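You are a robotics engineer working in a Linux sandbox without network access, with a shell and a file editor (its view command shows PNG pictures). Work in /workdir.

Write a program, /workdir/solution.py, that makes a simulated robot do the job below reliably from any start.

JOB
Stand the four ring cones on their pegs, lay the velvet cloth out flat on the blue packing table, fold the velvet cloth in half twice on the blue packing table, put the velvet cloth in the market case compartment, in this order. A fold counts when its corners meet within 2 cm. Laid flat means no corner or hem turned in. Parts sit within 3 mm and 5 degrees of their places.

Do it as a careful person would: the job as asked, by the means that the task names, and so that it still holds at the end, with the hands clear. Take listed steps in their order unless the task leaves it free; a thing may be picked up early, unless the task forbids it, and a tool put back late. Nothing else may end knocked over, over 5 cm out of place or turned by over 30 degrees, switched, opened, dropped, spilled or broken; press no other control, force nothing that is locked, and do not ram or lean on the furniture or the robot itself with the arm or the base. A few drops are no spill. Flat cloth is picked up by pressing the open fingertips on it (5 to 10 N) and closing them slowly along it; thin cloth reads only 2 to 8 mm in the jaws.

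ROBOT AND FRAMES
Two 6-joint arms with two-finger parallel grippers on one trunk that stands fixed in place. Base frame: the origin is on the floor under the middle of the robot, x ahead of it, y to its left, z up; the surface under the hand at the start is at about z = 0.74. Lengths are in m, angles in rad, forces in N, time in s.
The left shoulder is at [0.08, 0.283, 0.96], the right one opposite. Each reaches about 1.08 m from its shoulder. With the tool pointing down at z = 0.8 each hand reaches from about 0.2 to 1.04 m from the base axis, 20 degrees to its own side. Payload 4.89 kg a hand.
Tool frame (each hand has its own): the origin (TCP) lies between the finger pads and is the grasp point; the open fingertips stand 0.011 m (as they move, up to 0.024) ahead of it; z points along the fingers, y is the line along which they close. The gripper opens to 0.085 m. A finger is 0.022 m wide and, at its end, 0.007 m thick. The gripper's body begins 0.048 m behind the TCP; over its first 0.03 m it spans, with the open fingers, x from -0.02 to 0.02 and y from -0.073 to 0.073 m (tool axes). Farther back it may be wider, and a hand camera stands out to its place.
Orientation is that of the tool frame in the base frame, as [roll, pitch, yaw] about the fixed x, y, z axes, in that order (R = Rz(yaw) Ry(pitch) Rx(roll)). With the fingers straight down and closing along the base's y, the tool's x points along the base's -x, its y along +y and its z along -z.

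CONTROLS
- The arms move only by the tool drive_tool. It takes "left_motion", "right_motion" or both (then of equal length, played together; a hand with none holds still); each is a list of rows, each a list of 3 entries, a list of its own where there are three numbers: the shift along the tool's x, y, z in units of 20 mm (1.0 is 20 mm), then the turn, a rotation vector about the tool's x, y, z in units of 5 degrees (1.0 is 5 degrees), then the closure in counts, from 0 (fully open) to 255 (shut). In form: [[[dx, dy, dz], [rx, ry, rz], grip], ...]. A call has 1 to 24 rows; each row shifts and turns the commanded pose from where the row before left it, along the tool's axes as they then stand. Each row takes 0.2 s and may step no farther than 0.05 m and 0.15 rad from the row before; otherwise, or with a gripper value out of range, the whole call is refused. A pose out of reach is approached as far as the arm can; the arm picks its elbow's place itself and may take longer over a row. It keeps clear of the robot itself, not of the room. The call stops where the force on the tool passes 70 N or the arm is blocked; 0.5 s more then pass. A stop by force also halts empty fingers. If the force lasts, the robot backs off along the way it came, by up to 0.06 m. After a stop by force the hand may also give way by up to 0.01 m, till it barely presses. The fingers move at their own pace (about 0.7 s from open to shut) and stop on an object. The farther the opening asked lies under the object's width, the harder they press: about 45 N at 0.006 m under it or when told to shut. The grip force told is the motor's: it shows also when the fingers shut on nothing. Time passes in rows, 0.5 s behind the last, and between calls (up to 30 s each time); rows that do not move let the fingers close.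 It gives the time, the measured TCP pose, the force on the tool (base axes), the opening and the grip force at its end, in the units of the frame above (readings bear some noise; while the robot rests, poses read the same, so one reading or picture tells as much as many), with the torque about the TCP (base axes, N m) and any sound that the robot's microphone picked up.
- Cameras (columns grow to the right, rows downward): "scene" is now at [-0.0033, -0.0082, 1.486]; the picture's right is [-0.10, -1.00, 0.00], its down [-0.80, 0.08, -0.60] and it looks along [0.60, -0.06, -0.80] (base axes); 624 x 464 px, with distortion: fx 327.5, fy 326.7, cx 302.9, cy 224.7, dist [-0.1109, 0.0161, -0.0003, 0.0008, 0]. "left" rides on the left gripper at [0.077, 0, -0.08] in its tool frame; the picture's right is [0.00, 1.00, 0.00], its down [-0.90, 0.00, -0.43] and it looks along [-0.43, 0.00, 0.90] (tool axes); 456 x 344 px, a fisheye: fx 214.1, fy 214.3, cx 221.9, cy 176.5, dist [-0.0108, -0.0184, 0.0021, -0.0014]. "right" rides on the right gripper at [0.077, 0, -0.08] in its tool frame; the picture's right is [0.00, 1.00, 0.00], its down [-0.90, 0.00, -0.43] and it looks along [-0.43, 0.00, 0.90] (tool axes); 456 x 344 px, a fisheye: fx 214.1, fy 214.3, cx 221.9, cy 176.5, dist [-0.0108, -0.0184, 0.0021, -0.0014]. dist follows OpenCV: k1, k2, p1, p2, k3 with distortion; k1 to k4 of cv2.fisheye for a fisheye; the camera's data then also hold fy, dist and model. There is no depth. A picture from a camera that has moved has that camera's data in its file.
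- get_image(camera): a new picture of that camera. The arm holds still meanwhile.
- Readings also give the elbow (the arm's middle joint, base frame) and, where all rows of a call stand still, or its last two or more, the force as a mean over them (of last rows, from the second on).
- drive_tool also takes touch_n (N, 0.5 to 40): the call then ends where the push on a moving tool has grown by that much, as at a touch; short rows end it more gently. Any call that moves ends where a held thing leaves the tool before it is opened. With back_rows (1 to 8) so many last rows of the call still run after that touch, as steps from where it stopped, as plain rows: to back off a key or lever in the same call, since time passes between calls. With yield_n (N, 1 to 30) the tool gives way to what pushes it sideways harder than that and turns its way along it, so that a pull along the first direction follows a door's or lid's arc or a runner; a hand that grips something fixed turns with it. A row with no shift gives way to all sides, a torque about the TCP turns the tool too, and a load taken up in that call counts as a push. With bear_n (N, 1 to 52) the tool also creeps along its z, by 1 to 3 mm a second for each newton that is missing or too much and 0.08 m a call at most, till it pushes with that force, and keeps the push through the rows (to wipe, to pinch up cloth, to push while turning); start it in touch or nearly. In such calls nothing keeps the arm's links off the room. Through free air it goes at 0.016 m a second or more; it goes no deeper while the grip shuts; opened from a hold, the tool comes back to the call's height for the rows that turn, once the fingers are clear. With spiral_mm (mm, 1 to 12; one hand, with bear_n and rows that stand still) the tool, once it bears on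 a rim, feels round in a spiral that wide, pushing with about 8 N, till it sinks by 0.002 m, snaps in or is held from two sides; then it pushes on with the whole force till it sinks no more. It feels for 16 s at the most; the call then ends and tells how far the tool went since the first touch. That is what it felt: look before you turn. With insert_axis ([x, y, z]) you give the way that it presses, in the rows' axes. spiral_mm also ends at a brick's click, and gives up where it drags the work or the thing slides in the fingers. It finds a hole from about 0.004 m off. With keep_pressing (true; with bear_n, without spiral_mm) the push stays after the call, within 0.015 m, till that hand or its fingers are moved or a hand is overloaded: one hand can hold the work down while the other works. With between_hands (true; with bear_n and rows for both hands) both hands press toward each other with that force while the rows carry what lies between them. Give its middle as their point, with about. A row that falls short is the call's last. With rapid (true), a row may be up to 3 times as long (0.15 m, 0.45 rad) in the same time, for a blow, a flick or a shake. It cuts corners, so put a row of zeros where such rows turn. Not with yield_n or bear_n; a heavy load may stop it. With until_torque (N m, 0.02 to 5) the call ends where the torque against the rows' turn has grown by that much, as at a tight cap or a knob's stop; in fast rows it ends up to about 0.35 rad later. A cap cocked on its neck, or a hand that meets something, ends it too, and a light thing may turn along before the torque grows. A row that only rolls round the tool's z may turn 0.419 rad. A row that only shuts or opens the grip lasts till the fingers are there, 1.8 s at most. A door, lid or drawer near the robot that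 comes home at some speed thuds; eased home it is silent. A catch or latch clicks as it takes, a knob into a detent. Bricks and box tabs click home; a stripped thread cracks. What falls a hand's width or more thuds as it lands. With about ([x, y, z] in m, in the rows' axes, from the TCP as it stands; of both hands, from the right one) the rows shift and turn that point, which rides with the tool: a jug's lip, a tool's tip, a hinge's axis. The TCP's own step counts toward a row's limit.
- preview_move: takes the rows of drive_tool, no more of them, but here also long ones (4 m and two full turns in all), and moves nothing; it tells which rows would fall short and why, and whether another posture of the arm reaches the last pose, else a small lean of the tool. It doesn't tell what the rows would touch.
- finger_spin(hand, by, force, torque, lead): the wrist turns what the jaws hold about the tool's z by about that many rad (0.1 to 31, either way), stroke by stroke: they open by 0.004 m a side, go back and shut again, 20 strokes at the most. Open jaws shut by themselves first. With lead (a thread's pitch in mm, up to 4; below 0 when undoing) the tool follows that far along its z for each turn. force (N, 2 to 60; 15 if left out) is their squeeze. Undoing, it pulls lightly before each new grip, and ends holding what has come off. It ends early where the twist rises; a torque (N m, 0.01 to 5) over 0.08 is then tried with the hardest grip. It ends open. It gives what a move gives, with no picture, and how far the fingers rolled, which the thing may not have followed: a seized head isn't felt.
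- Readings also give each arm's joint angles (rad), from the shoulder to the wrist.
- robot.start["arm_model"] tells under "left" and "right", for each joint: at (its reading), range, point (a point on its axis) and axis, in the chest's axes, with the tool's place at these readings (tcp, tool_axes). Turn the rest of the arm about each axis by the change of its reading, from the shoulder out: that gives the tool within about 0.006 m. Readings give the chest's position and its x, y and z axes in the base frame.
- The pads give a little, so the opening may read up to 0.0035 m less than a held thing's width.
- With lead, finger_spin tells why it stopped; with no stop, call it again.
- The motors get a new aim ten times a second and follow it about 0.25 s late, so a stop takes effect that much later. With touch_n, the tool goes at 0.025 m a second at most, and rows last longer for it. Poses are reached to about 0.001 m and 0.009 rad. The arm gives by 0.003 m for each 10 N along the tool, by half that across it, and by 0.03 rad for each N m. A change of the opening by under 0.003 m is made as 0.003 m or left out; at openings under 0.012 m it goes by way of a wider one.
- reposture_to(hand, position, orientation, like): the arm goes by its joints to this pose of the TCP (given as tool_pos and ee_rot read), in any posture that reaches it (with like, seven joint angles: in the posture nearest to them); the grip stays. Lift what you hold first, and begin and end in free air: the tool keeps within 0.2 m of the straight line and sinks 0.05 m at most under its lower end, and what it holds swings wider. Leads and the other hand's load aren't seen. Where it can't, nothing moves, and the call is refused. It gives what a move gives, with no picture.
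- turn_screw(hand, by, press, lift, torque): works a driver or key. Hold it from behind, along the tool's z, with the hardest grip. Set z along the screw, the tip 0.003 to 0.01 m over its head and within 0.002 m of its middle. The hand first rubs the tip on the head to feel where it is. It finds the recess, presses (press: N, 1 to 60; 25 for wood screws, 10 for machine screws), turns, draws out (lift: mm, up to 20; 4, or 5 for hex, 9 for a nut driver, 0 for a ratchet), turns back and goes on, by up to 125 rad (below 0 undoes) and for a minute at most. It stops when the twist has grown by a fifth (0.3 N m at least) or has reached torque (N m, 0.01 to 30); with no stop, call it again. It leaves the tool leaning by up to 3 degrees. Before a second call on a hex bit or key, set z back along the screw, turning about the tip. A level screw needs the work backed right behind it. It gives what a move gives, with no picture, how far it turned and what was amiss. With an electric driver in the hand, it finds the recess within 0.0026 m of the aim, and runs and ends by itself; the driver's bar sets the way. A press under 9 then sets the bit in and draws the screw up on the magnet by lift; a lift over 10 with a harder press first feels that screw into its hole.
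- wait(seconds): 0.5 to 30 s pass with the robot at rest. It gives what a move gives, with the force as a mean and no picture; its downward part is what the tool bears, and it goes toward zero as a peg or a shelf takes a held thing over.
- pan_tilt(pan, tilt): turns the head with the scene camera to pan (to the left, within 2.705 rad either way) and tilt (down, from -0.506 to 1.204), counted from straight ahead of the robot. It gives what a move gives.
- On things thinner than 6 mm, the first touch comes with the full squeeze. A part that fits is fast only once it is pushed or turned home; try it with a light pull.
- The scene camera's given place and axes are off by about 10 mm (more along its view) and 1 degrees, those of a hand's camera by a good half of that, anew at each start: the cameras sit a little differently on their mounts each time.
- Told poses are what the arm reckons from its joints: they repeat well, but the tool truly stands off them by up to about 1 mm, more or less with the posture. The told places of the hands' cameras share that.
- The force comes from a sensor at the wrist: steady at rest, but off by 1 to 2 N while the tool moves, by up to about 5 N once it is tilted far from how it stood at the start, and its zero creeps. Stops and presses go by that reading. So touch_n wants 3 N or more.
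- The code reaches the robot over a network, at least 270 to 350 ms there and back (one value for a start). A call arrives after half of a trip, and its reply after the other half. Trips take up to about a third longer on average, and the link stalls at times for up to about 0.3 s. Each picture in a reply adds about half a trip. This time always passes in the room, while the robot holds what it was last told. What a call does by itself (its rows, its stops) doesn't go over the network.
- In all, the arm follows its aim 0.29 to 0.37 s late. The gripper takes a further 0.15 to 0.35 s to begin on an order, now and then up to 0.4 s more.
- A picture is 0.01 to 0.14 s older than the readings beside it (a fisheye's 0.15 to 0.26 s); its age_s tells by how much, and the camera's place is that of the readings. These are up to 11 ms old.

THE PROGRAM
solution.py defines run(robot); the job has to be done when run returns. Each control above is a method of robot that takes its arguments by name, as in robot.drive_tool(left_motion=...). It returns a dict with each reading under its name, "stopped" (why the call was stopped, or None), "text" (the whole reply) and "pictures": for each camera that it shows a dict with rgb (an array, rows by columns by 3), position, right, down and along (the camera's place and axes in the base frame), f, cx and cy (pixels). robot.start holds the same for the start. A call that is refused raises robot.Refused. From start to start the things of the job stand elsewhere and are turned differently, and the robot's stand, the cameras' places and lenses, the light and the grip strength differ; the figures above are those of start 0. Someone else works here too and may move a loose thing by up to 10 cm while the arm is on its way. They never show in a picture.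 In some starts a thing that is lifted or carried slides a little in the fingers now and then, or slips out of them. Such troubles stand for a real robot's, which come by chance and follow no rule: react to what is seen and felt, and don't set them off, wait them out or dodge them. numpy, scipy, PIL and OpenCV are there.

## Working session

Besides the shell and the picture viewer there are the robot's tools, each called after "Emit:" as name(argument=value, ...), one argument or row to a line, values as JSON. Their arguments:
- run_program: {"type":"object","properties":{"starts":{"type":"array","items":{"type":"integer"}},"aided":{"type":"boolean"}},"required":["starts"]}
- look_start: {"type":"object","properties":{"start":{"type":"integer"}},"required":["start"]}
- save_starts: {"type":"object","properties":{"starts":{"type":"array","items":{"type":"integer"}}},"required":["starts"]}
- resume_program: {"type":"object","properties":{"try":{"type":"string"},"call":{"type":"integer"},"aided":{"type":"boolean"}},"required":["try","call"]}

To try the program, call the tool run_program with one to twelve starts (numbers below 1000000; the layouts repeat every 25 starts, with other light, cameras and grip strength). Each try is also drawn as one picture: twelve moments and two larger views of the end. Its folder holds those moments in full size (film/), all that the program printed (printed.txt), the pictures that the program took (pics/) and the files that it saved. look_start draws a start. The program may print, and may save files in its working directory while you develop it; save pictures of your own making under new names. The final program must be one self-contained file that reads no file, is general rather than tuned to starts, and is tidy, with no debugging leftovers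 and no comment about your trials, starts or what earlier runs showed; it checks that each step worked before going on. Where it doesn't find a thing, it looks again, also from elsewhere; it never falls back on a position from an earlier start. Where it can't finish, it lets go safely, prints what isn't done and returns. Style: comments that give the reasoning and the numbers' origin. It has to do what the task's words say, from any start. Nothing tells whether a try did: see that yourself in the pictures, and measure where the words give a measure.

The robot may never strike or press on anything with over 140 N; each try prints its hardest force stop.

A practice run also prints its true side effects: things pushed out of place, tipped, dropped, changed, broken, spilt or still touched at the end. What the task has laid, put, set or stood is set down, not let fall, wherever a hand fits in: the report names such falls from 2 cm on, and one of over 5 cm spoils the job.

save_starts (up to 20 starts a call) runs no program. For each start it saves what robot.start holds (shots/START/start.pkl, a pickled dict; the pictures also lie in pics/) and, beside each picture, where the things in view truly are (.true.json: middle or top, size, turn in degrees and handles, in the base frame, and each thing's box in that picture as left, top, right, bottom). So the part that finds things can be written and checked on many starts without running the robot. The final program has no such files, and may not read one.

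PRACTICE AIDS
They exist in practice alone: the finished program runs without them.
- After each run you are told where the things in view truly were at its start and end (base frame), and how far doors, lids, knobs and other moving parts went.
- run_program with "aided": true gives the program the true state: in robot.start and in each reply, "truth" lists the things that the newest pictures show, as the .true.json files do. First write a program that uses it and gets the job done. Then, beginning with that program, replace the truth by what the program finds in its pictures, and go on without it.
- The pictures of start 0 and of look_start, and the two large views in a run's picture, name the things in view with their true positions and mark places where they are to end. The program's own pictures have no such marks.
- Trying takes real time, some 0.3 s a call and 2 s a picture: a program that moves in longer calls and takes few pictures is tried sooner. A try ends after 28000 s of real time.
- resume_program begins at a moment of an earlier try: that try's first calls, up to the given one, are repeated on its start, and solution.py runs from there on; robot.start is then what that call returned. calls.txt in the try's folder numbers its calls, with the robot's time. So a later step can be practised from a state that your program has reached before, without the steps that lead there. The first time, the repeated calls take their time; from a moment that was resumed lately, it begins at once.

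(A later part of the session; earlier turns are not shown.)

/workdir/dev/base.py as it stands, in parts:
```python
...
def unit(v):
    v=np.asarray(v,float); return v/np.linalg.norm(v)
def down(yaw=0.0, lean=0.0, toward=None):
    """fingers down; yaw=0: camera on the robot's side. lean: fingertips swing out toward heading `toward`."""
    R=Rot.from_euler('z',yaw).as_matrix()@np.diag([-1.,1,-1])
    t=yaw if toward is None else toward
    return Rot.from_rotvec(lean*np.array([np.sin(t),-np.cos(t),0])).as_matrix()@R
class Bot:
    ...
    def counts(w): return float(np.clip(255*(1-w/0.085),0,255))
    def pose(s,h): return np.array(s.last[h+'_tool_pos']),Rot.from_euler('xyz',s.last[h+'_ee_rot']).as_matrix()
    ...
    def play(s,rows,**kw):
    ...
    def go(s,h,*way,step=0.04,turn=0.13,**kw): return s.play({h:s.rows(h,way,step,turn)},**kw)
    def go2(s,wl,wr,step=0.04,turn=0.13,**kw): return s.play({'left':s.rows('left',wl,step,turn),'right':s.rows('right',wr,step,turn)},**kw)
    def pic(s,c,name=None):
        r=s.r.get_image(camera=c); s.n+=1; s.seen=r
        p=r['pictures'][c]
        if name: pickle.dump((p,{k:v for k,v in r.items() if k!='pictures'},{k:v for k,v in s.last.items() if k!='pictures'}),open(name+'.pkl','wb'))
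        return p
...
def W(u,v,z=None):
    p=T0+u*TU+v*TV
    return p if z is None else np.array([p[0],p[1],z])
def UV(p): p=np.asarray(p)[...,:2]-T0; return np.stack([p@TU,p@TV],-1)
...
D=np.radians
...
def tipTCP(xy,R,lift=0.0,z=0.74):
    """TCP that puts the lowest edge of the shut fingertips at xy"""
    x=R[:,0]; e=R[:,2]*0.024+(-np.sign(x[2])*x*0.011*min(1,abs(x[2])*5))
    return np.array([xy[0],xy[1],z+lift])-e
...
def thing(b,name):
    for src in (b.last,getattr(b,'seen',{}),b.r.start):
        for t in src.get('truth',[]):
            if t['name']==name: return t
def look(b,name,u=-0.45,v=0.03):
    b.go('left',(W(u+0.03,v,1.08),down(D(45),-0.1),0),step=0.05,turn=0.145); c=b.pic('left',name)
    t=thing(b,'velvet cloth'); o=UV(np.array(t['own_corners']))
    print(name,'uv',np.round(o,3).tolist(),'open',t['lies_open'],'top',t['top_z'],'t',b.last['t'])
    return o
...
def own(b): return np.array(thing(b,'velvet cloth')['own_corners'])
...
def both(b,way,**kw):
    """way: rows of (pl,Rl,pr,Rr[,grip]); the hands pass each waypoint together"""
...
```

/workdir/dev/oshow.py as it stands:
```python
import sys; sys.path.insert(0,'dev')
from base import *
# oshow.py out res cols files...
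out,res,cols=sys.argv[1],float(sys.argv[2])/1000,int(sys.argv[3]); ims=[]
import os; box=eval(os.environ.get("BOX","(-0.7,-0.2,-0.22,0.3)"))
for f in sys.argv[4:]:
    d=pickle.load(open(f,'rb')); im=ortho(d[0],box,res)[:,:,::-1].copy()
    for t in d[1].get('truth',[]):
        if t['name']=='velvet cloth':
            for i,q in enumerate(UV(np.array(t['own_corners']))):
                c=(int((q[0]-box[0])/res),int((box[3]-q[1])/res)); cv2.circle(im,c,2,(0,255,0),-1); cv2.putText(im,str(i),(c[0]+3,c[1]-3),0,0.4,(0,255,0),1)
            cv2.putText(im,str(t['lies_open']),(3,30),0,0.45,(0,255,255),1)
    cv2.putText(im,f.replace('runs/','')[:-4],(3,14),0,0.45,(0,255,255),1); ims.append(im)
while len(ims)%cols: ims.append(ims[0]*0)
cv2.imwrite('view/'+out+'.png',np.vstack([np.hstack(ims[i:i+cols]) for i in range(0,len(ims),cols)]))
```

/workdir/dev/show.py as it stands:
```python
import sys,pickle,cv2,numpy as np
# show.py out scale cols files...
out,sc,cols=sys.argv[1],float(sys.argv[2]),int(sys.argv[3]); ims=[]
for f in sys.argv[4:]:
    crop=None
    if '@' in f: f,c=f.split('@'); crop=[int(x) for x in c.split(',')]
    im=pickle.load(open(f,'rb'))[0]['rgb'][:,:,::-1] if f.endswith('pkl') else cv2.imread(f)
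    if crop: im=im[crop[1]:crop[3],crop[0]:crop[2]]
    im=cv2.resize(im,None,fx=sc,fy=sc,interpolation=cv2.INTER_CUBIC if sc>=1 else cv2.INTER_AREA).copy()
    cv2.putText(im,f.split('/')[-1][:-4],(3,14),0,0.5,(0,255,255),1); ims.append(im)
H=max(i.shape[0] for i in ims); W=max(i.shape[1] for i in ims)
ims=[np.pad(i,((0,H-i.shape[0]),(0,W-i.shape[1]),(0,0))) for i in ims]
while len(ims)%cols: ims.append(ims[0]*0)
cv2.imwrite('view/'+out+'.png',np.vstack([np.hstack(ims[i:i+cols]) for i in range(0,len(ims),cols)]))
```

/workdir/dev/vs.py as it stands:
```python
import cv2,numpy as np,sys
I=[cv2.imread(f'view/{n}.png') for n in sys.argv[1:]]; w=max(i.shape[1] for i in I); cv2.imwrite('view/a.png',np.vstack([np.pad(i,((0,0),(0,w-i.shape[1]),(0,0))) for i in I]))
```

View /workdir/view/a.png

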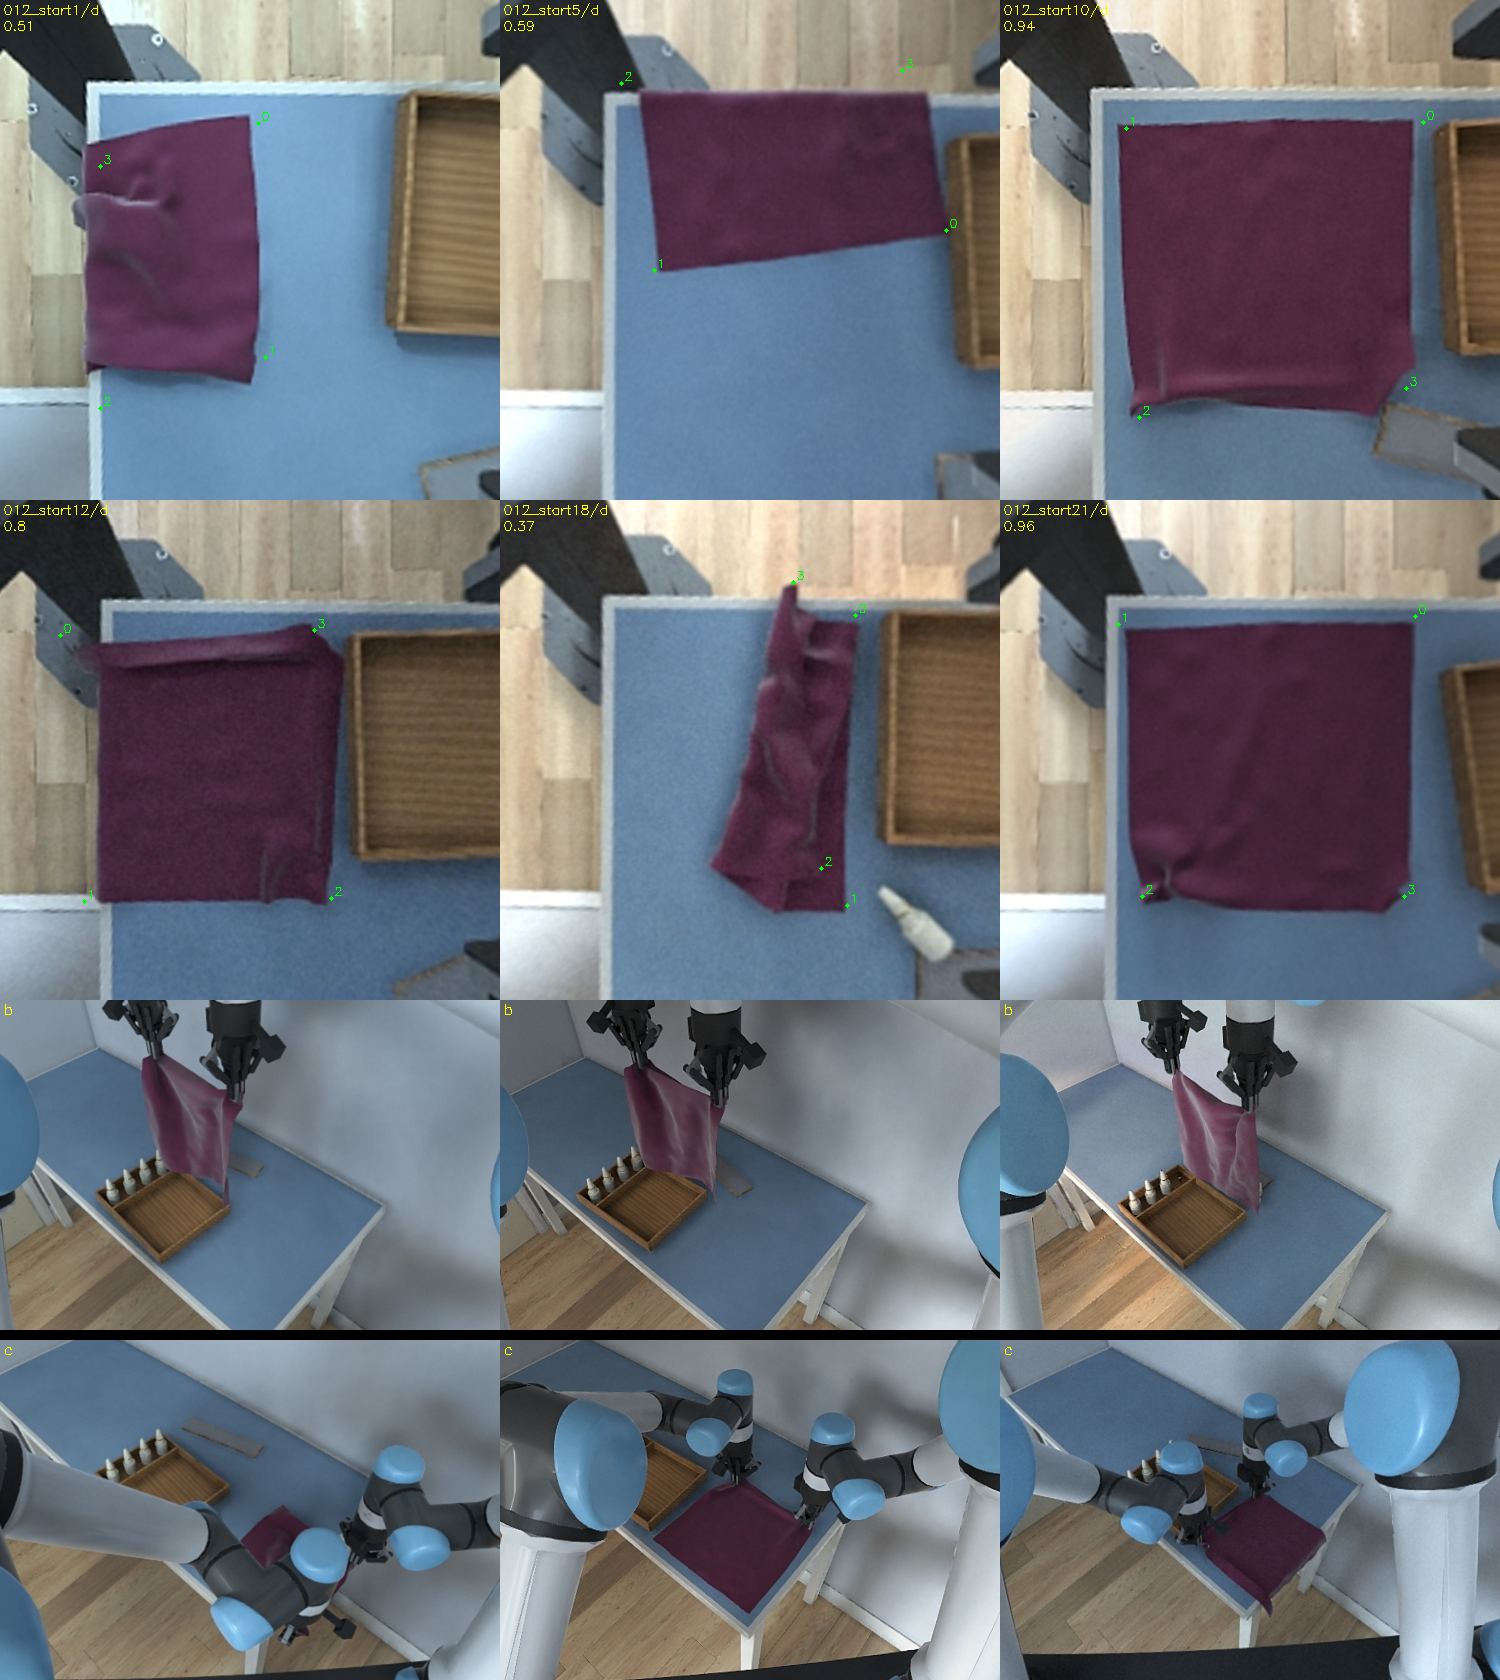

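```bash
cd /workdir; tail -4 runs/012_start5/calls.txt | cut -c1-200; cat >> dev/base.py <<'E'
def push_case(b,du,h='left'):
    c=thing(b,'market case'); a=D(c['yaw']+180); d=np.array([np.cos(a),np.sin(a),0]); p=np.array(c['centre'])-d*(0.137+0.02*np.sign(du)*(1 if du>0 else 0)-(0.022 if du<0 else 0)); p[2]=0.768
    R=down(a)
    b.go(h,(p+[0,0,0.1],R,0),step=0.05,turn=0.145); b.go(h,(p,R,0),step=0.025)
    b.go(h,(p+np.r_[TU,0]*(du+0.007*np.sign(du)),down(D(45))),step=0.015)
    q=b.pose(h)[0]-np.r_[TU,0]*0.008*np.sign(du); b.go(h,(q,),(q+[0,0,0.1],))
def pinch2(b,pl,Rl,pr,Rr,w=0.05,force=7,z=0.74):
    g=b.counts(w); g1=b.counts(0.009); Z=[0,0,0]
    both(b,[(tipTCP(pl,Rl,0.07,z),Rl,tipTCP(pr,Rr,0.07,z),Rr,g)],step=0.045); both(b,[(tipTCP(pl,Rl,0.004,z),Rl,tipTCP(pr,Rr,0.004,z),Rr,g)],step=0.02)
    b.play({h:[[Z,Z,g]]*5 for h in('left','right')},bear_n=force)
    b.play({h:[[Z,Z,g1]]*2 for h in('left','right')},bear_n=force)
    b.play({h:[[Z,Z,255]]*2 for h in('left','right')})
    st(b,'pinched')
def st(b,tag):
    l=b.last; print(tag,'t',l['t'],*[(np.round(UV(l[h+'_tool_pos']),3).tolist(),round(l[h+'_tool_pos'][2],3),l[h+'_ft_force'],l[h+'_opening'],l[h+'_finger_force']) for h in('left','right')])
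def shift(b,*ds,step=0.02,**kw):
    """both hands, table-frame offsets from where they are: (du,dv,dz[,spread])"""
    (pl,Rl),(pr,Rr)=b.pose('left'),b.pose('right'); e=unit(pl-pr); way=[]
    for d in ds:
        v=np.r_[TU*d[0]+TV*d[1],d[2]]; s=e*(d[3]/2 if len(d)>3 else 0); way.append((pl+v+s,Rl,pr+v-s,Rr))
    return both(b,way,step=step,**kw)
def park(b): b.go2([(b.pose('left')[0]+[0,0,0.1],)],[(b.pose('right')[0]+[0,0,0.1],)]); b.go('right',(W(-0.79,0.1,1.05),down(D(45))),step=0.05,turn=0.145)
E
cat > dev/e10.py <<'E'
def run(robot):
    b=Bot(robot); t0=time.time(); Z=[0,0,0]
    b.pic('left')
    o=own(b)[:,:2]
    d=unit(o[0]-o[1]); n=np.array([-d[1],d[0]]); a=np.arctan2(d[1],d[0])
    pl,pr=o[0]-d*0.03+n*0.02,o[1]+d*0.03+n*0.02
    Rl,Rr=down(a+np.pi),down(a)
    Rl=down(a-np.pi/2); Rr=down(a)
    both(b,[(tipTCP(pl,Rl,0.07),Rl,tipTCP(pr,Rr,0.07),Rr,255)],step=0.045); both(b,[(tipTCP(pl,Rl,0.005),Rl,tipTCP(pr,Rr,0.005),Rr,255)],step=0.02)
    b.play({h:[[Z,Z,255]]*5 for h in('left','right')},bear_n=4); st(b,'press')
    (pl,Rl),(pr,Rr)=b.pose('left'),b.pose('right'); S=np.linalg.norm(pl-pr); T=Rot.from_euler('z',D(45)-a).as_matrix()
    both(b,[(W(-0.49+S/2,-0.035,pl[2]),T@Rl,W(-0.49-S/2,-0.035,pr[2]),T@Rr)],step=0.012,bear_n=4); st(b,'dragged')
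    park(b); look(b,'a',-0.5,0.1)
    push_case(b,0.12); print(thing(b,'market case'))
    o=look(b,'b',-0.5,0.1); o=own(b)[:,:2]
    ml,mr=(o[2]+o[3])/2,(o[0]+o[1])/2; e=unit(ml-mr); a=np.arctan2(e[1],e[0])
    pinch2(b,ml-e*0.018,down(a-np.pi),mr+e*0.018,down(a))
    shift(b,(0,0,0.03),(0,0,0.165,0.002)); st(b,'up'); b.pic('scene','c'); print(np.round(own(b),3).tolist())
    shift(b,(0,0,-0.02),(-0.03,0,-0.055),(-0.125,0,-0.14),(-0.135,0,-0.158)); st(b,'down'); b.pic('scene','d')
    g=b.counts(0.04); b.go2([(None,None,g)],[(None,None,g)]); shift(b,(-0.03,0,0.01))
    park(b); look(b,'e',-0.5,0.1)
    print('real',time.time()-t0)
E
cat dev/base.py dev/e10.py > solution.py; python3 -m py_compile solution.py
```

```text
61 159.4 s drive_tool
62 162.2 s drive_tool
63 165.1 s drive_tool
64 165.4 s get_image
```

Emit:
resume_program(
  try="runs/012_start5",
  call=63,
  aided=true,
)

```text
start 5: the program ran to its end; ended at 228 s after 30 calls; force stops 0; side effects: none; picture: runs/013_start5/film.png
truly, at the start (base frame, m): market case middle [0.671, 0.18, 0.756], turned -135.0 degrees; ring cone middle [0.9, 0.088, 0.786], turned 141.0 degrees; ring cone middle [0.859, 0.038, 0.786], turned 141.0 degrees; ring cone middle [0.819, -0.012, 0.786], turned 141.0 degrees; ring cone middle [0.778, -0.061, 0.786], turned 141.0 degrees; velvet cloth middle [0.949, 0.301, 0.755], its own corners [[0.97, 0.364, 0.741], [0.883, 0.323, 0.741], [0.879, 0.163, 0.741], [1.029, 0.34, 0.741]], 35% lying open; blue packing table top [0.902, 0.23, 0.74], turned 135.0 degrees; market case compartment top [0.643, 0.152, 0.746], turned -135.0 degrees; grey cone board middle [0.839, 0.013, 0.743], turned -129.0 degrees
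truly, at the end (base frame, m): market case middle [0.787, 0.274, 0.756], turned -135.0 degrees; ring cone middle [0.8, 0.398, 0.786], turned 91.0 degrees; ring cone middle [0.874, 0.325, 0.786], turned 102.0 degrees; ring cone middle [0.912, 0.289, 0.786], turned 91.0 degrees; velvet cloth middle [0.434, -0.096, 0.743], its own corners [[0.593, -0.152, 0.746], [0.584, -0.151, 0.741], [0.367, 0.053, 0.744], [0.386, 0.055, 0.755]], 50% lying open; blue packing table top [0.902, 0.23, 0.74], turned 135.0 degrees; market case compartment top [0.76, 0.246, 0.746], turned -135.0 degrees
press t 173.6 ([-0.345, 0.144], 0.765, [-1.4, 0.9, 5.0], 0.0, 35.1) ([-0.579, 0.113], 0.766, [0.3, -0.5, 1.3], 0.0, 36.6)
dragged t 177.7 ([-0.372, -0.035], 0.765, [-0.2, 1.0, 2.5], 0.0, 35.9) ([-0.608, -0.035], 0.766, [-1.0, 1.1, 4.4], 0.0, 36.3)
a uv [[-0.342, -0.054], [-0.636, -0.05], [-0.629, 0.247], [-0.339, 0.24]] open 0.99 top 0.753 t 184.5
{'name': 'market case', 'centre': [0.787, 0.274, 0.756], 'size': [0.28, 0.22, 0.032], 'yaw': -135.0, 'tilt': 0, 'foot_top_z': [0.74, 0.772]}
b uv [[-0.342, -0.054], [-0.636, -0.05], [-0.629, 0.247], [-0.339, 0.24]] open 0.99 top 0.753 t 196.0
pinched t 209.1 ([-0.484, 0.225], 0.766, [-0.1, -0.7, 3.9], 0.0025, 38.3) ([-0.488, -0.034], 0.765, [-0.7, -0.1, 8.8], 0.0025, 37.5)
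up t 211.8 ([-0.485, 0.226], 0.928, [-0.3, 0.6, 0.0], 0.0025, 37.7) ([-0.488, -0.035], 0.928, [0.4, -0.6, -0.5], 0.0025, 37.3)
[[0.601, -0.14, 0.771], [0.587, -0.145, 0.768], [0.38, 0.069, 0.785], [0.401, 0.071, 0.776]]
down t 216.1 ([-0.619, 0.226], 0.77, [-0.7, 0.3, 0.2], 0.0025, 37.6) ([-0.623, -0.035], 0.769, [-0.1, -0.6, 1.0], 0.0025, 37.6)
e uv [[-0.489, -0.052], [-0.494, -0.045], [-0.503, 0.253], [-0.489, 0.241]] open 0.5 top 0.761 t 227.6
real 127.21304082870483
```

```bash
cd /workdir; BOX="(-0.72,-0.28,-0.12,0.32)" python3 dev/oshow.py a 0.7 2 runs/013_start5/{a,e}.pkl; python3 dev/show.py b 2.5 2 runs/013_start5/{c,d}.pkl@200,130,450,330; python3 dev/vs.py a b
```

```text
(no output)
```

View /workdir/view/a.png

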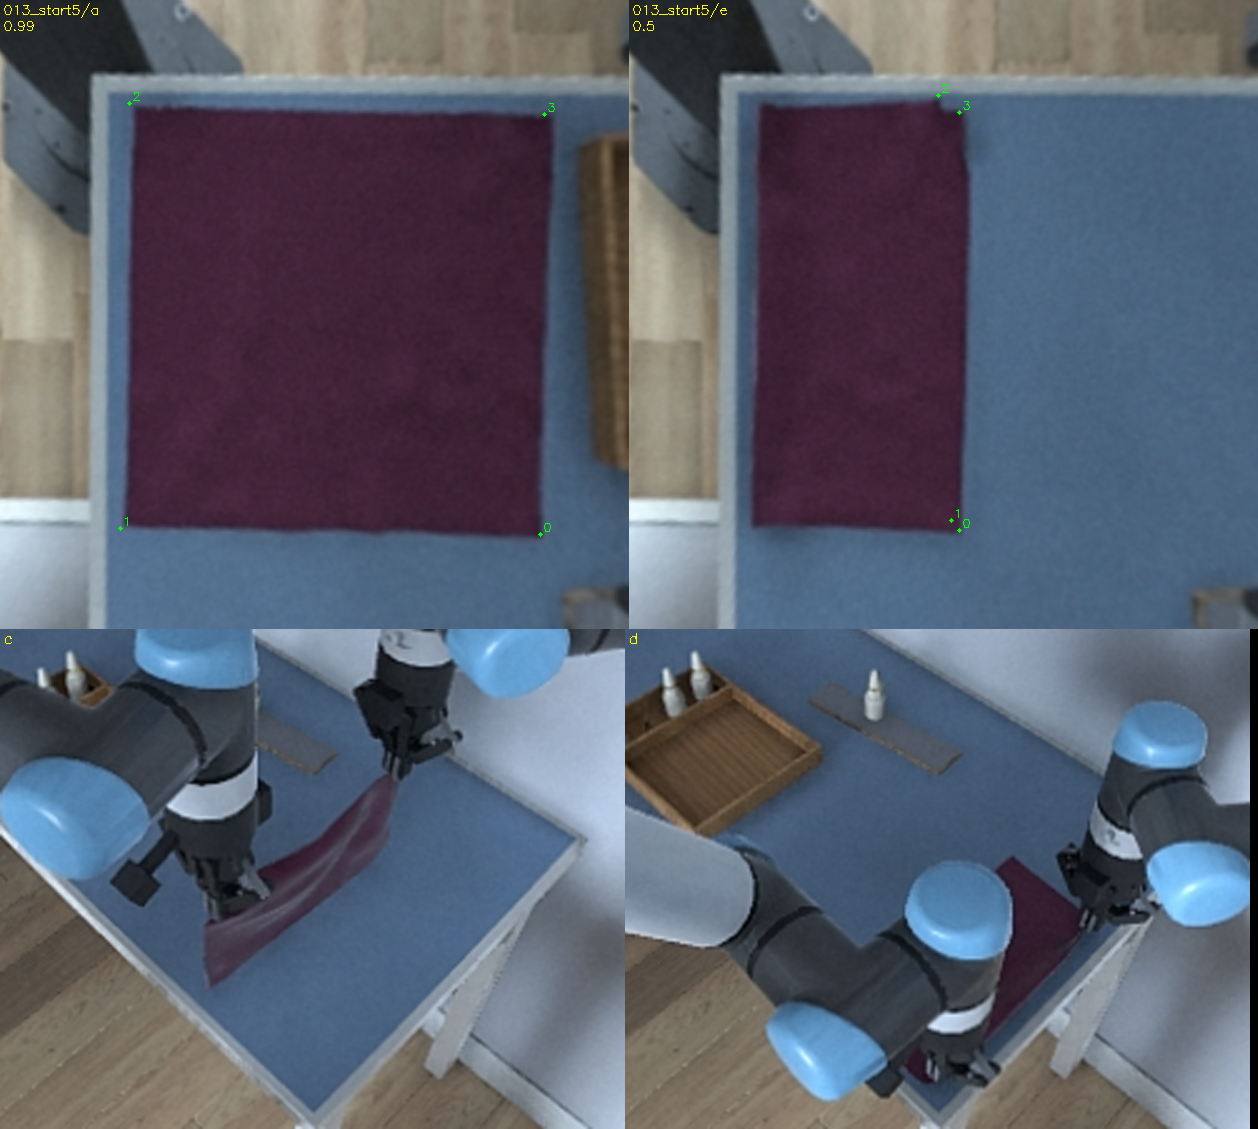

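```bash
cd /workdir
tail -3 runs/013_start5/calls.txt; cat > dev/e11.py <<'E'
def gaps(b,tag):
    o=own(b); print(tag,'gaps',[round(np.linalg.norm(o[i]-o[j])*1000) for i,j in((0,1),(2,3),(0,3),(1,2),(0,2),(1,3))],'z',o[:,2])
def run(robot):
    b=Bot(robot); t0=time.time(); Z=[0,0,0]
    b.pic('left')
    o=own(b)[:,:2]
    m=o.mean(0); n=unit(o[2]+o[3]-o[0]-o[1]); e=np.array([n[1],-n[0]]); a=np.arctan2(e[1],e[0]); L=D(14)
    pinch2(b,m-e*0.014,down(a-np.pi,L),m-e*(0.143-0.014),down(a,L))
    shift(b,(0,0,0.03),(0,0,0.165,0.002)); st(b,'up'); b.pic('scene','c'); gaps(b,'up')
    shift(b,(0,-0.05,-0.01),(0,-0.03,-0.035),(0,0.12,-0.14),(0,0.135,-0.158)); st(b,'down'); b.pic('scene','d')
    g=b.counts(0.04); b.go2([(None,None,g)],[(None,None,g)]); shift(b,(0,0.03,0.01))
    park(b); look(b,'e',-0.5,0.1); gaps(b,'fold2')
    push_case(b,-0.14); look(b,'f',-0.45,0.1)
    o=own(b)[:,:2]; m=o.mean(0); (pl,Rl),(pr,Rr)=b.pose('left'),b.pose('right'); q=m+n*0.118
    pinch2(b,q-e*0.014,down(a-np.pi,L),q-e*(0.143-0.014),down(a,L),w=0.045)
    shift(b,(0,-0.01,0.02),(0,-0.09,0.11),(0,-0.09,0.19)); st(b,'up'); b.pic('scene','g'); gaps(b,'up')
    c=UV(thing(b,'market case compartment')['top']); p=UV((b.pose('left')[0]+b.pose('right')[0])/2); d=c-p
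    shift(b,(d[0],d[1]-0.075,0),(d[0],d[1]-0.07,-0.06),(d[0],d[1]+0.045,-0.16),(d[0],d[1]+0.052,-0.178)); st(b,'down')
    g=b.counts(0.04); b.go2([(None,None,g)],[(None,None,g)])
    park(b); look(b,'h',c[0],c[1]); gaps(b,'in')
    print('real',time.time()-t0)
E
cat dev/base.py dev/e11.py > solution.py; python3 -m py_compile solution.py
```

```text
91 224.4 s drive_tool
92 227.6 s drive_tool
93 228.0 s get_image
```

Emit:
resume_program(
  try="runs/013_start5",
  call=92,
  aided=true,
)

```text
start 5: the program ran to its end; ended at 330 s after 38 calls; force stops 0; side effects: none; picture: runs/014_start5/film.png
truly, at the start (base frame, m): market case middle [0.671, 0.18, 0.756], turned -135.0 degrees; ring cone middle [0.9, 0.088, 0.786], turned 141.0 degrees; ring cone middle [0.859, 0.038, 0.786], turned 141.0 degrees; ring cone middle [0.819, -0.012, 0.786], turned 141.0 degrees; ring cone middle [0.778, -0.061, 0.786], turned 141.0 degrees; velvet cloth middle [0.949, 0.301, 0.755], its own corners [[0.97, 0.364, 0.741], [0.883, 0.323, 0.741], [0.879, 0.163, 0.741], [1.029, 0.34, 0.741]], 35% lying open; blue packing table top [0.902, 0.23, 0.74], turned 135.0 degrees; market case compartment top [0.643, 0.152, 0.746], turned -135.0 degrees; grey cone board middle [0.839, 0.013, 0.743], turned -129.0 degrees
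truly, at the end (base frame, m): market case middle [0.69, 0.176, 0.756], turned -135.0 degrees; ring cone middle [0.703, 0.3, 0.786], turned 90.0 degrees; ring cone middle [0.865, 0.024, 0.786], turned -178.0 degrees; ring cone middle [0.777, 0.227, 0.786], turned 102.0 degrees; ring cone middle [0.814, 0.19, 0.786], turned 91.0 degrees; velvet cloth middle [0.663, 0.163, 0.753], its own corners [[0.764, 0.179, 0.772], [0.764, 0.159, 0.747], [0.744, 0.139, 0.747], [0.75, 0.159, 0.747]], 27% lying open; blue packing table top [0.902, 0.23, 0.74], turned 135.0 degrees; market case compartment top [0.662, 0.148, 0.746], turned -135.0 degrees; grey cone board middle [0.839, 0.013, 0.743], turned -129.0 degrees
pinched t 248.5 ([-0.515, 0.099], 0.768, [-3.0, -0.8, 8.4], 0.0068, 28.2) ([-0.616, 0.097], 0.768, [1.4, 0.8, 5.7], 0.0025, 17.7)
up t 251.3 ([-0.513, 0.099], 0.93, [-2.4, -1.9, -2.1], 0.0037, 44.9) ([-0.617, 0.097], 0.93, [1.9, 2.0, -0.2], 0.0025, 18.1)
up gaps [24, 25, 66, 49, 69, 53] z [0.787 0.774 0.773 0.789]
down t 256.1 ([-0.513, 0.233], 0.775, [-1.4, -2.8, 4.8], 0.0037, 44.5) ([-0.616, 0.232], 0.772, [2.0, 1.4, 2.5], 0.0025, 17.9)
e uv [[-0.474, 0.116], [-0.498, 0.109], [-0.526, 0.136], [-0.506, 0.134]] open 0.29 top 0.769 t 270.7
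fold2 gaps [25, 21, 36, 39, 56, 26] z [0.741 0.741 0.742 0.741]
f uv [[-0.474, 0.116], [-0.498, 0.109], [-0.526, 0.136], [-0.506, 0.134]] open 0.29 top 0.769 t 282.2
pinched t 303.7 ([-0.521, 0.239], 0.77, [-0.4, 0.0, 7.4], 0.0087, 11.2) ([-0.625, 0.239], 0.768, [0.4, -1.6, 7.5], 0.0065, 23.1)
up t 307.3 ([-0.522, 0.15], 0.955, [-0.8, -0.9, -1.8], 0.0037, 44.8) ([-0.624, 0.149], 0.955, [0.4, 0.3, -1.5], 0.0028, 45.3)
up gaps [36, 22, 59, 34, 65, 28] z [0.833 0.808 0.81  0.806]
down t 316.1 ([-0.176, 0.163], 0.78, [0.0, -3.1, 10.7], 0.004, 44.9) ([-0.279, 0.161], 0.778, [1.3, 0.4, 1.3], 0.0028, 44.9)
h uv [[-0.134, 0.062], [-0.148, 0.047], [-0.176, 0.047], [-0.158, 0.057]] open 0.27 top 0.775 t 329.7
in gaps [32, 21, 35, 28, 51, 14] z [0.772 0.747 0.747 0.747]
real 317.26763224601746
```

```bash
cd /workdir; BOX="(-0.68,-0.42,0.04,0.3)" python3 dev/oshow.py a 0.5 1 runs/014_start5/e.pkl;  BOX="(-0.35,-0.09,0.0,0.26)" python3 dev/oshow.py b 0.5 1 runs/014_start5/h.pkl; python3 - <<'E'
import cv2,numpy as np
im=np.hstack([cv2.imread('view/a.png')[:520,:520],cv2.imread('view/b.png')[:520,:520]]).astype(np.float32)/255
cv2.imwrite('view/a.png',(im**0.6*255).astype(np.uint8))
E
python3 dev/show.py b 2.2 3 runs/014_start5/{c,d,g}.pkl@200,130,420,330; python3 dev/vs.py a b
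```

```text
(no output)
```

View /workdir/view/a.png

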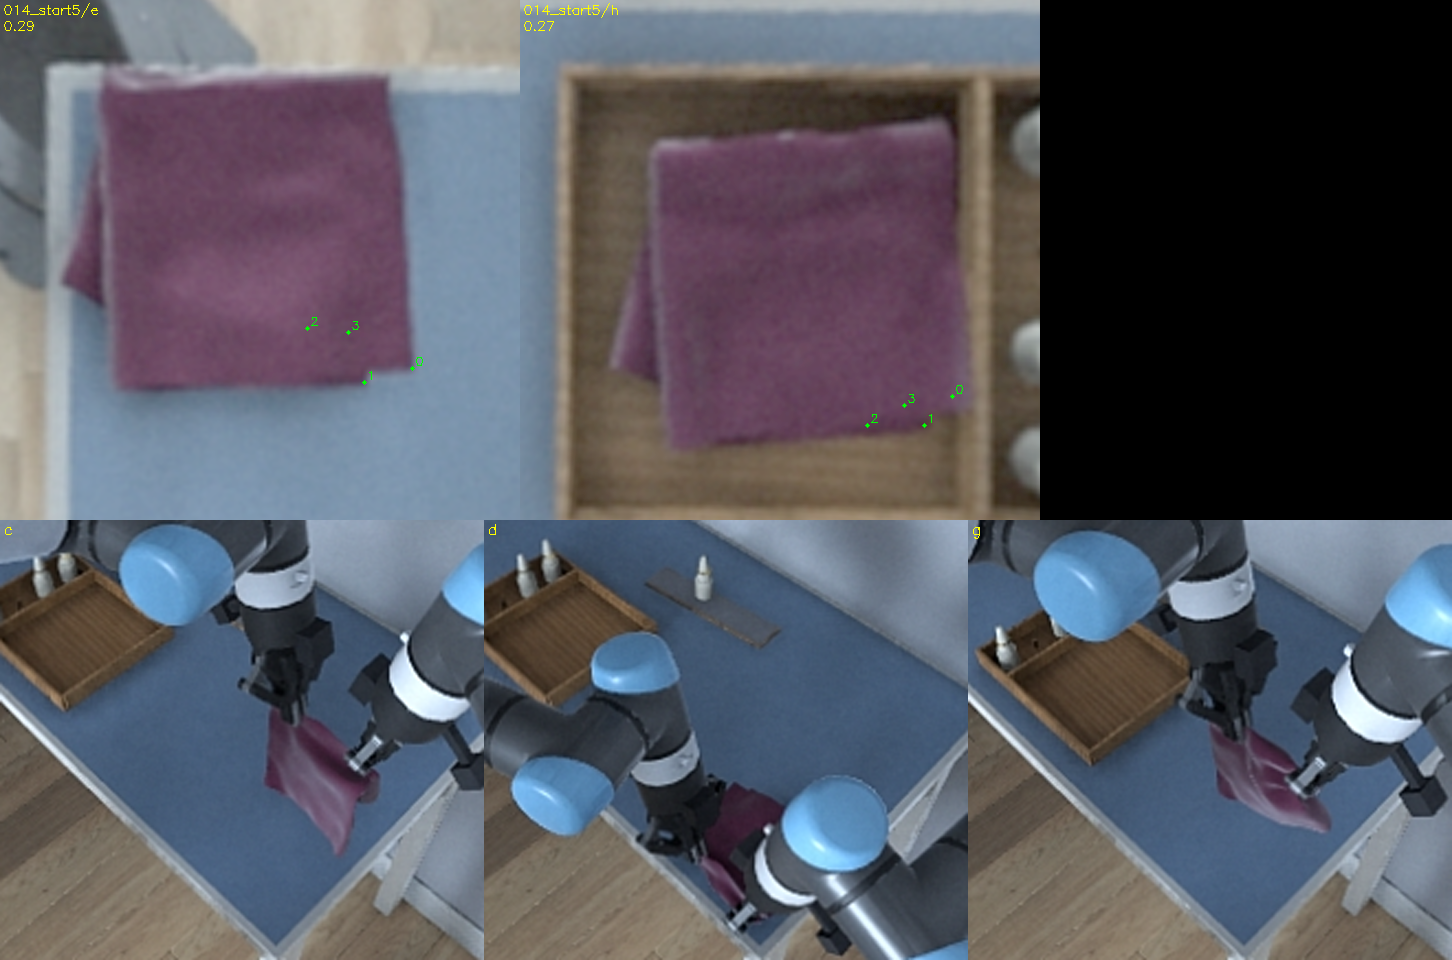

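```bash
cd /workdir; grep -n get_image runs/013_start5/calls.txt | tail -5; cat >> dev/base.py <<'E'
def gaps(b,tag,pairs=((0,1),(3,2),(0,3),(1,2))):
    o=own(b); q=np.c_[UV(o),o[:,2]]; print(tag,'gaps',[np.round((q[i]-q[j])*1000).astype(int).tolist() for i,j in pairs],'max',round(max(np.linalg.norm(o[i]-o[j]) for i,j in pairs)*1000),'t',b.last['t'])
def pinch2(b,pl,Rl,pr,Rr,w=0.05,force=7,z=0.74,n=6,say=None,end=255):
    g=b.counts(w); g1=b.counts(0.011); Z=[0,0,0]; H=('left','right')
    both(b,[(tipTCP(pl,Rl,0.07,z),Rl,tipTCP(pr,Rr,0.07,z),Rr,g)],step=0.045); both(b,[(tipTCP(pl,Rl,0.004,z),Rl,tipTCP(pr,Rr,0.004,z),Rr,g)],step=0.02)
    o=own(b); mv=lambda tag:print(tag,'moved',np.round((UV(own(b))-UV(o))*1000).astype(int).tolist())
    b.play({h:[[Z,Z,g]]*8 for h in H},bear_n=force)
    if say: st(b,'bear'); mv('bear')
    b.play({h:[[Z,Z,g+(g1-g)*(i+1)/n] for i in range(n)] for h in H},bear_n=force)
    if say: st(b,'half')
    b.play({h:[[Z,Z,end]]*2 for h in H})
    st(b,'pinched'); mv('pinched')
def mid(b): p=(b.pose('left')[0]+b.pose('right')[0])/2; return np.r_[UV(p),p[2]]
def track(b,*pts,step=0.02):
    m=mid(b); return shift(b,*[[0 if x is None else x-m[i] for i,x in enumerate(p)] for p in pts],step=step)
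E
cat > dev/e12.py <<'E'
def run(robot):
    b=Bot(robot); t0=time.time(); Z=[0,0,0]; P=((0,1),(3,2))
    b.pic('left'); o=own(b)[:,:2]
    ml,mr=(o[2]+o[3])/2,(o[0]+o[1])/2; e=unit(ml-mr); a=np.arctan2(e[1],e[0])
    pinch2(b,ml-e*0.018,down(a-np.pi),mr+e*0.018,down(a),say=1)
    shift(b,(0,0,0.03),(0,0,0.15,0.002)); st(b,'up'); gaps(b,'up',P); b.pic('left','a'); b.pic('right','b')
    track(b,(-0.69,None,0.915),(-0.69,None,0.785),(-0.65,None,0.775),(-0.48,None,0.772)); st(b,'edge'); gaps(b,'edge',P)
    track(b,(-0.53,None,0.85),(-0.6,None,0.915),(-0.5,None,0.88),(-0.35,None,0.772)); gaps(b,'lay',P)
    track(b,(-0.43,None,0.9),(-0.69,None,0.915),(-0.69,None,0.785),(-0.65,None,0.775),(-0.48,None,0.772)); gaps(b,'edge',P)
    g=b.counts(0.04); b.go2([(None,None,g)],[(None,None,g)]); gaps(b,'open',P); shift(b,(0.03,0,0.01)); gaps(b,'wipe',P)
    park(b); look(b,'e',-0.5,0.1); gaps(b,'end',P)
    print('real',time.time()-t0)
E
cat dev/base.py dev/e12.py > solution.py; python3 -m py_compile solution.py
```

```text
72:72 184.9 s get_image
78:78 196.3 s get_image
85:85 212.2 s get_image
87:87 216.4 s get_image
93:93 228.0 s get_image
```

Emit:
resume_program(
  try="runs/013_start5",
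  call=77,
  aided=true,
)

```text
start 5: the program ran to its end; ended at 255 s after 21 calls; force stops 0; side effects: none; picture: runs/015_start5/film.png
truly, at the start (base frame, m): market case middle [0.671, 0.18, 0.756], turned -135.0 degrees; ring cone middle [0.9, 0.088, 0.786], turned 141.0 degrees; ring cone middle [0.859, 0.038, 0.786], turned 141.0 degrees; ring cone middle [0.819, -0.012, 0.786], turned 141.0 degrees; ring cone middle [0.778, -0.061, 0.786], turned 141.0 degrees; velvet cloth middle [0.949, 0.301, 0.755], its own corners [[0.97, 0.364, 0.741], [0.883, 0.323, 0.741], [0.879, 0.163, 0.741], [1.029, 0.34, 0.741]], 35% lying open; blue packing table top [0.902, 0.23, 0.74], turned 135.0 degrees; market case compartment top [0.643, 0.152, 0.746], turned -135.0 degrees; grey cone board middle [0.839, 0.013, 0.743], turned -129.0 degrees
truly, at the end (base frame, m): market case middle [0.787, 0.274, 0.756], turned -135.0 degrees; ring cone middle [0.8, 0.398, 0.786], turned 91.0 degrees; ring cone middle [0.874, 0.325, 0.786], turned 102.0 degrees; ring cone middle [0.912, 0.289, 0.786], turned 91.0 degrees; velvet cloth middle [0.447, -0.084, 0.742], its own corners [[0.501, -0.238, 0.741], [0.5, -0.238, 0.743], [0.294, -0.024, 0.746], [0.297, -0.027, 0.744]], 50% lying open; blue packing table top [0.902, 0.23, 0.74], turned 135.0 degrees; market case compartment top [0.76, 0.246, 0.746], turned -135.0 degrees
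bear t 204.6 ([-0.485, 0.225], 0.762, [-1.2, 2.1, 7.9], 0.0505, 1.1) ([-0.488, -0.035], 0.762, [-1.2, -0.9, 6.1], 0.0499, 0.9)
bear moved [[1, 1], [0, 0], [0, 0], [0, 0]]
half t 208.2 ([-0.485, 0.225], 0.766, [-0.4, -0.1, 7.6], 0.0084, 1.6) ([-0.488, -0.035], 0.766, [-0.4, -1.9, 7.0], 0.0099, 0.7)
pinched t 214.3 ([-0.484, 0.225], 0.765, [0.8, -0.3, 7.4], 0.0025, 44.5) ([-0.488, -0.035], 0.766, [-0.2, -0.7, 6.5], 0.0028, 12.4)
pinched moved [[-21, -3], [23, -4], [16, -3], [-18, -2]]
up t 217.1 ([-0.485, 0.226], 0.913, [-0.3, 0.0, -0.1], 0.0025, 45.3) ([-0.488, -0.036], 0.912, [-0.4, -0.2, -0.1], 0.0028, 11.8)
up gaps [[25, 2, 4], [10, -4, 4]] max 25 t 217.1
edge t 226.0 ([-0.478, 0.226], 0.772, [-0.2, 0.0, 0.0], 0.0019, 44.5) ([-0.482, -0.036], 0.772, [-0.3, -0.9, 0.1], 0.0028, 12.2)
edge gaps [[1, -1, -2], [1, -5, -2]] max 5 t 226.0
lay gaps [[4, -1, -2], [3, -4, -3]] max 6 t 233.1
edge gaps [[1, -1, -2], [1, -5, -2]] max 5 t 243.1
open gaps [[1, -1, -2], [0, -4, -2]] max 5 t 245.1
wipe gaps [[1, -1, -2], [0, -4, -2]] max 5 t 246.4
e uv [[-0.614, -0.047], [-0.615, -0.047], [-0.61, 0.25], [-0.61, 0.246]] open 0.5 top 0.75 t 254.2
end gaps [[1, -1, -2], [0, -4, -2]] max 5 t 254.2
real 217.14982509613037
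```

```bash
cd /workdir
tail -2 runs/015_start5/calls.txt; cat > dev/e13.py <<'E'
def run(robot):
    b=Bot(robot); t0=time.time(); Z=[0,0,0]
    b.pic('left'); o=own(b)[:,:2]
    m=o.mean(0); n=unit(o[2]+o[3]-o[0]-o[1]); e=np.array([n[1],-n[0]]); a=np.arctan2(e[1],e[0]); L=D(10)
    pinch2(b,m+e*(0.146-0.008),down(a-np.pi,L),m+e*0.008,down(a,L),n=10,say=1)
    b.pic('left','a'); b.pic('right','b')
    shift(b,(0,0,0.03),(0,0,0.15,0.0)); st(b,'up'); gaps(b,'up'); b.pic('left','c'); b.pic('right','d')
    track(b,(None,0.30,0.915),(None,0.30,0.785),(None,0.26,0.777),(None,0.08,0.774)); st(b,'edge'); gaps(b,'edge')
    g=b.counts(0.04); b.go2([(None,None,g)],[(None,None,g)]); gaps(b,'open'); shift(b,(0,-0.03,0.01))
    park(b); look(b,'e',-0.5,0.1); gaps(b,'end')
    print('real',time.time()-t0)
E
cat dev/base.py dev/e13.py > solution.py; python3 -m py_compile solution.py
```

```text
97 254.2 s drive_tool
98 254.6 s get_image
```

Emit:
resume_program(
  try="runs/015_start5",
  call=97,
  aided=true,
)

```text
start 5: the program ran to its end; ended at 296 s after 20 calls; force stops 1, the hardest at 70 N; side effects: none; picture: runs/016_start5/film.png
truly, at the start (base frame, m): market case middle [0.671, 0.18, 0.756], turned -135.0 degrees; ring cone middle [0.9, 0.088, 0.786], turned 141.0 degrees; ring cone middle [0.859, 0.038, 0.786], turned 141.0 degrees; ring cone middle [0.819, -0.012, 0.786], turned 141.0 degrees; ring cone middle [0.778, -0.061, 0.786], turned 141.0 degrees; velvet cloth middle [0.949, 0.301, 0.755], its own corners [[0.97, 0.364, 0.741], [0.883, 0.323, 0.741], [0.879, 0.163, 0.741], [1.029, 0.34, 0.741]], 35% lying open; blue packing table top [0.902, 0.23, 0.74], turned 135.0 degrees; market case compartment top [0.643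, 0.152, 0.746], turned -135.0 degrees; grey cone board middle [0.839, 0.013, 0.743], turned -129.0 degrees
truly, at the end (base frame, m): market case middle [0.787, 0.274, 0.756], turned -135.0 degrees; ring cone middle [0.8, 0.398, 0.786], turned 91.0 degrees; ring cone middle [0.874, 0.325, 0.786], turned 102.0 degrees; ring cone middle [0.912, 0.289, 0.786], turned 91.0 degrees; velvet cloth middle [0.447, -0.084, 0.742], its own corners [[0.501, -0.238, 0.741], [0.5, -0.238, 0.743], [0.294, -0.024, 0.746], [0.297, -0.027, 0.744]], 50% lying open; blue packing table top [0.902, 0.23, 0.74], turned 135.0 degrees; market case compartment top [0.76, 0.246, 0.746], turned -135.0 degrees
  call 2 t 258.9 left hand out of reach, approached as far as the arm can: row 16 (row 16: joint 6 at its end (1 is at the shoulder); short by 0.008 m and 0.105 rad)
  call 3 t 260.6 left hand out of reach, approached as far as the arm can: row 1 (row 1: joint 6 at its end (1 is at the shoulder); short by 0.008 m and 0.105 rad)
  call 4 t 262.3 left hand out of reach, approached as far as the arm can: row 1 (row 1: joint 6 at its end (1 is at the shoulder); short by 0.013 m and 0.105 rad)
bear t 264.9 ([-0.474, 0.101], 0.916, [-0.4, 0.0, -1.0], 0.0499, 0.1) ([-0.662, 0.1], 0.885, [-0.5, -0.3, -0.1], 0.0496, 0.0)
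bear moved [[0, 0], [0, 0], [0, 0], [0, 0]]
half t 268.1 ([-0.478, 0.102], 0.886, [-0.3, 0.8, -0.3], 0.0109, 0.0) ([-0.66, 0.1], 0.865, [-0.6, -0.4, 0.0], 0.0105, 0.0)
pinched t 270.6 ([-0.479, 0.103], 0.886, [-0.6, 0.4, -0.5], 0.0, 36.3) ([-0.66, 0.1], 0.865, [-0.8, -0.5, -0.2], 0.0, 36.3)
pinched moved [[0, 0], [0, 0], [0, 0], [0, 0]]
up t 274.3 ([-0.479, 0.103], 1.036, [-0.1, -0.4, -0.9], 0.0, 35.7) ([-0.661, 0.1], 1.015, [-0.1, -0.5, -0.5], 0.0, 36.0)
up gaps [[1, -1, -2], [0, -4, -2], [-5, -293, -3], [-6, -297, -3]] max 297 t 274.3
  call 14 t 284.3 stops so far: 1, the hardest at 70 N | stopped in row 6 (right hand): the force on the tool passed its limit at 70 N (the readings are from after the stop); the commanded pose is now the measured one
edge t 284.3 ([-0.478, 0.147], 0.787, [0.1, 0.1, -0.6], 0.0, 36.2) ([-0.659, 0.144], 0.765, [0.7, -0.5, 0.6], 0.0, 36.0)
edge gaps [[1, -1, -2], [0, -4, -2], [-5, -293, -3], [-6, -297, -3]] max 297 t 284.3
  call 15 t 286.0 stops so far: 1, the hardest at 70 N
open gaps [[1, -1, -2], [0, -4, -2], [-5, -293, -3], [-6, -297, -3]] max 297 t 286.0
  call 16 t 287.4 stops so far: 1, the hardest at 70 N
  call 17 t 289.8 stops so far: 1, the hardest at 70 N
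  call 18 t 291.9 stops so far: 1, the hardest at 70 N
  call 19 t 295.5 stops so far: 1, the hardest at 70 N
e uv [[-0.614, -0.047], [-0.615, -0.047], [-0.61, 0.25], [-0.61, 0.246]] open 0.5 top 0.75 t 295.5
end gaps [[1, -1, -2], [0, -4, -2], [-5, -293, -3], [-6, -297, -3]] max 297 t 295.5
real 54.54651093482971
```

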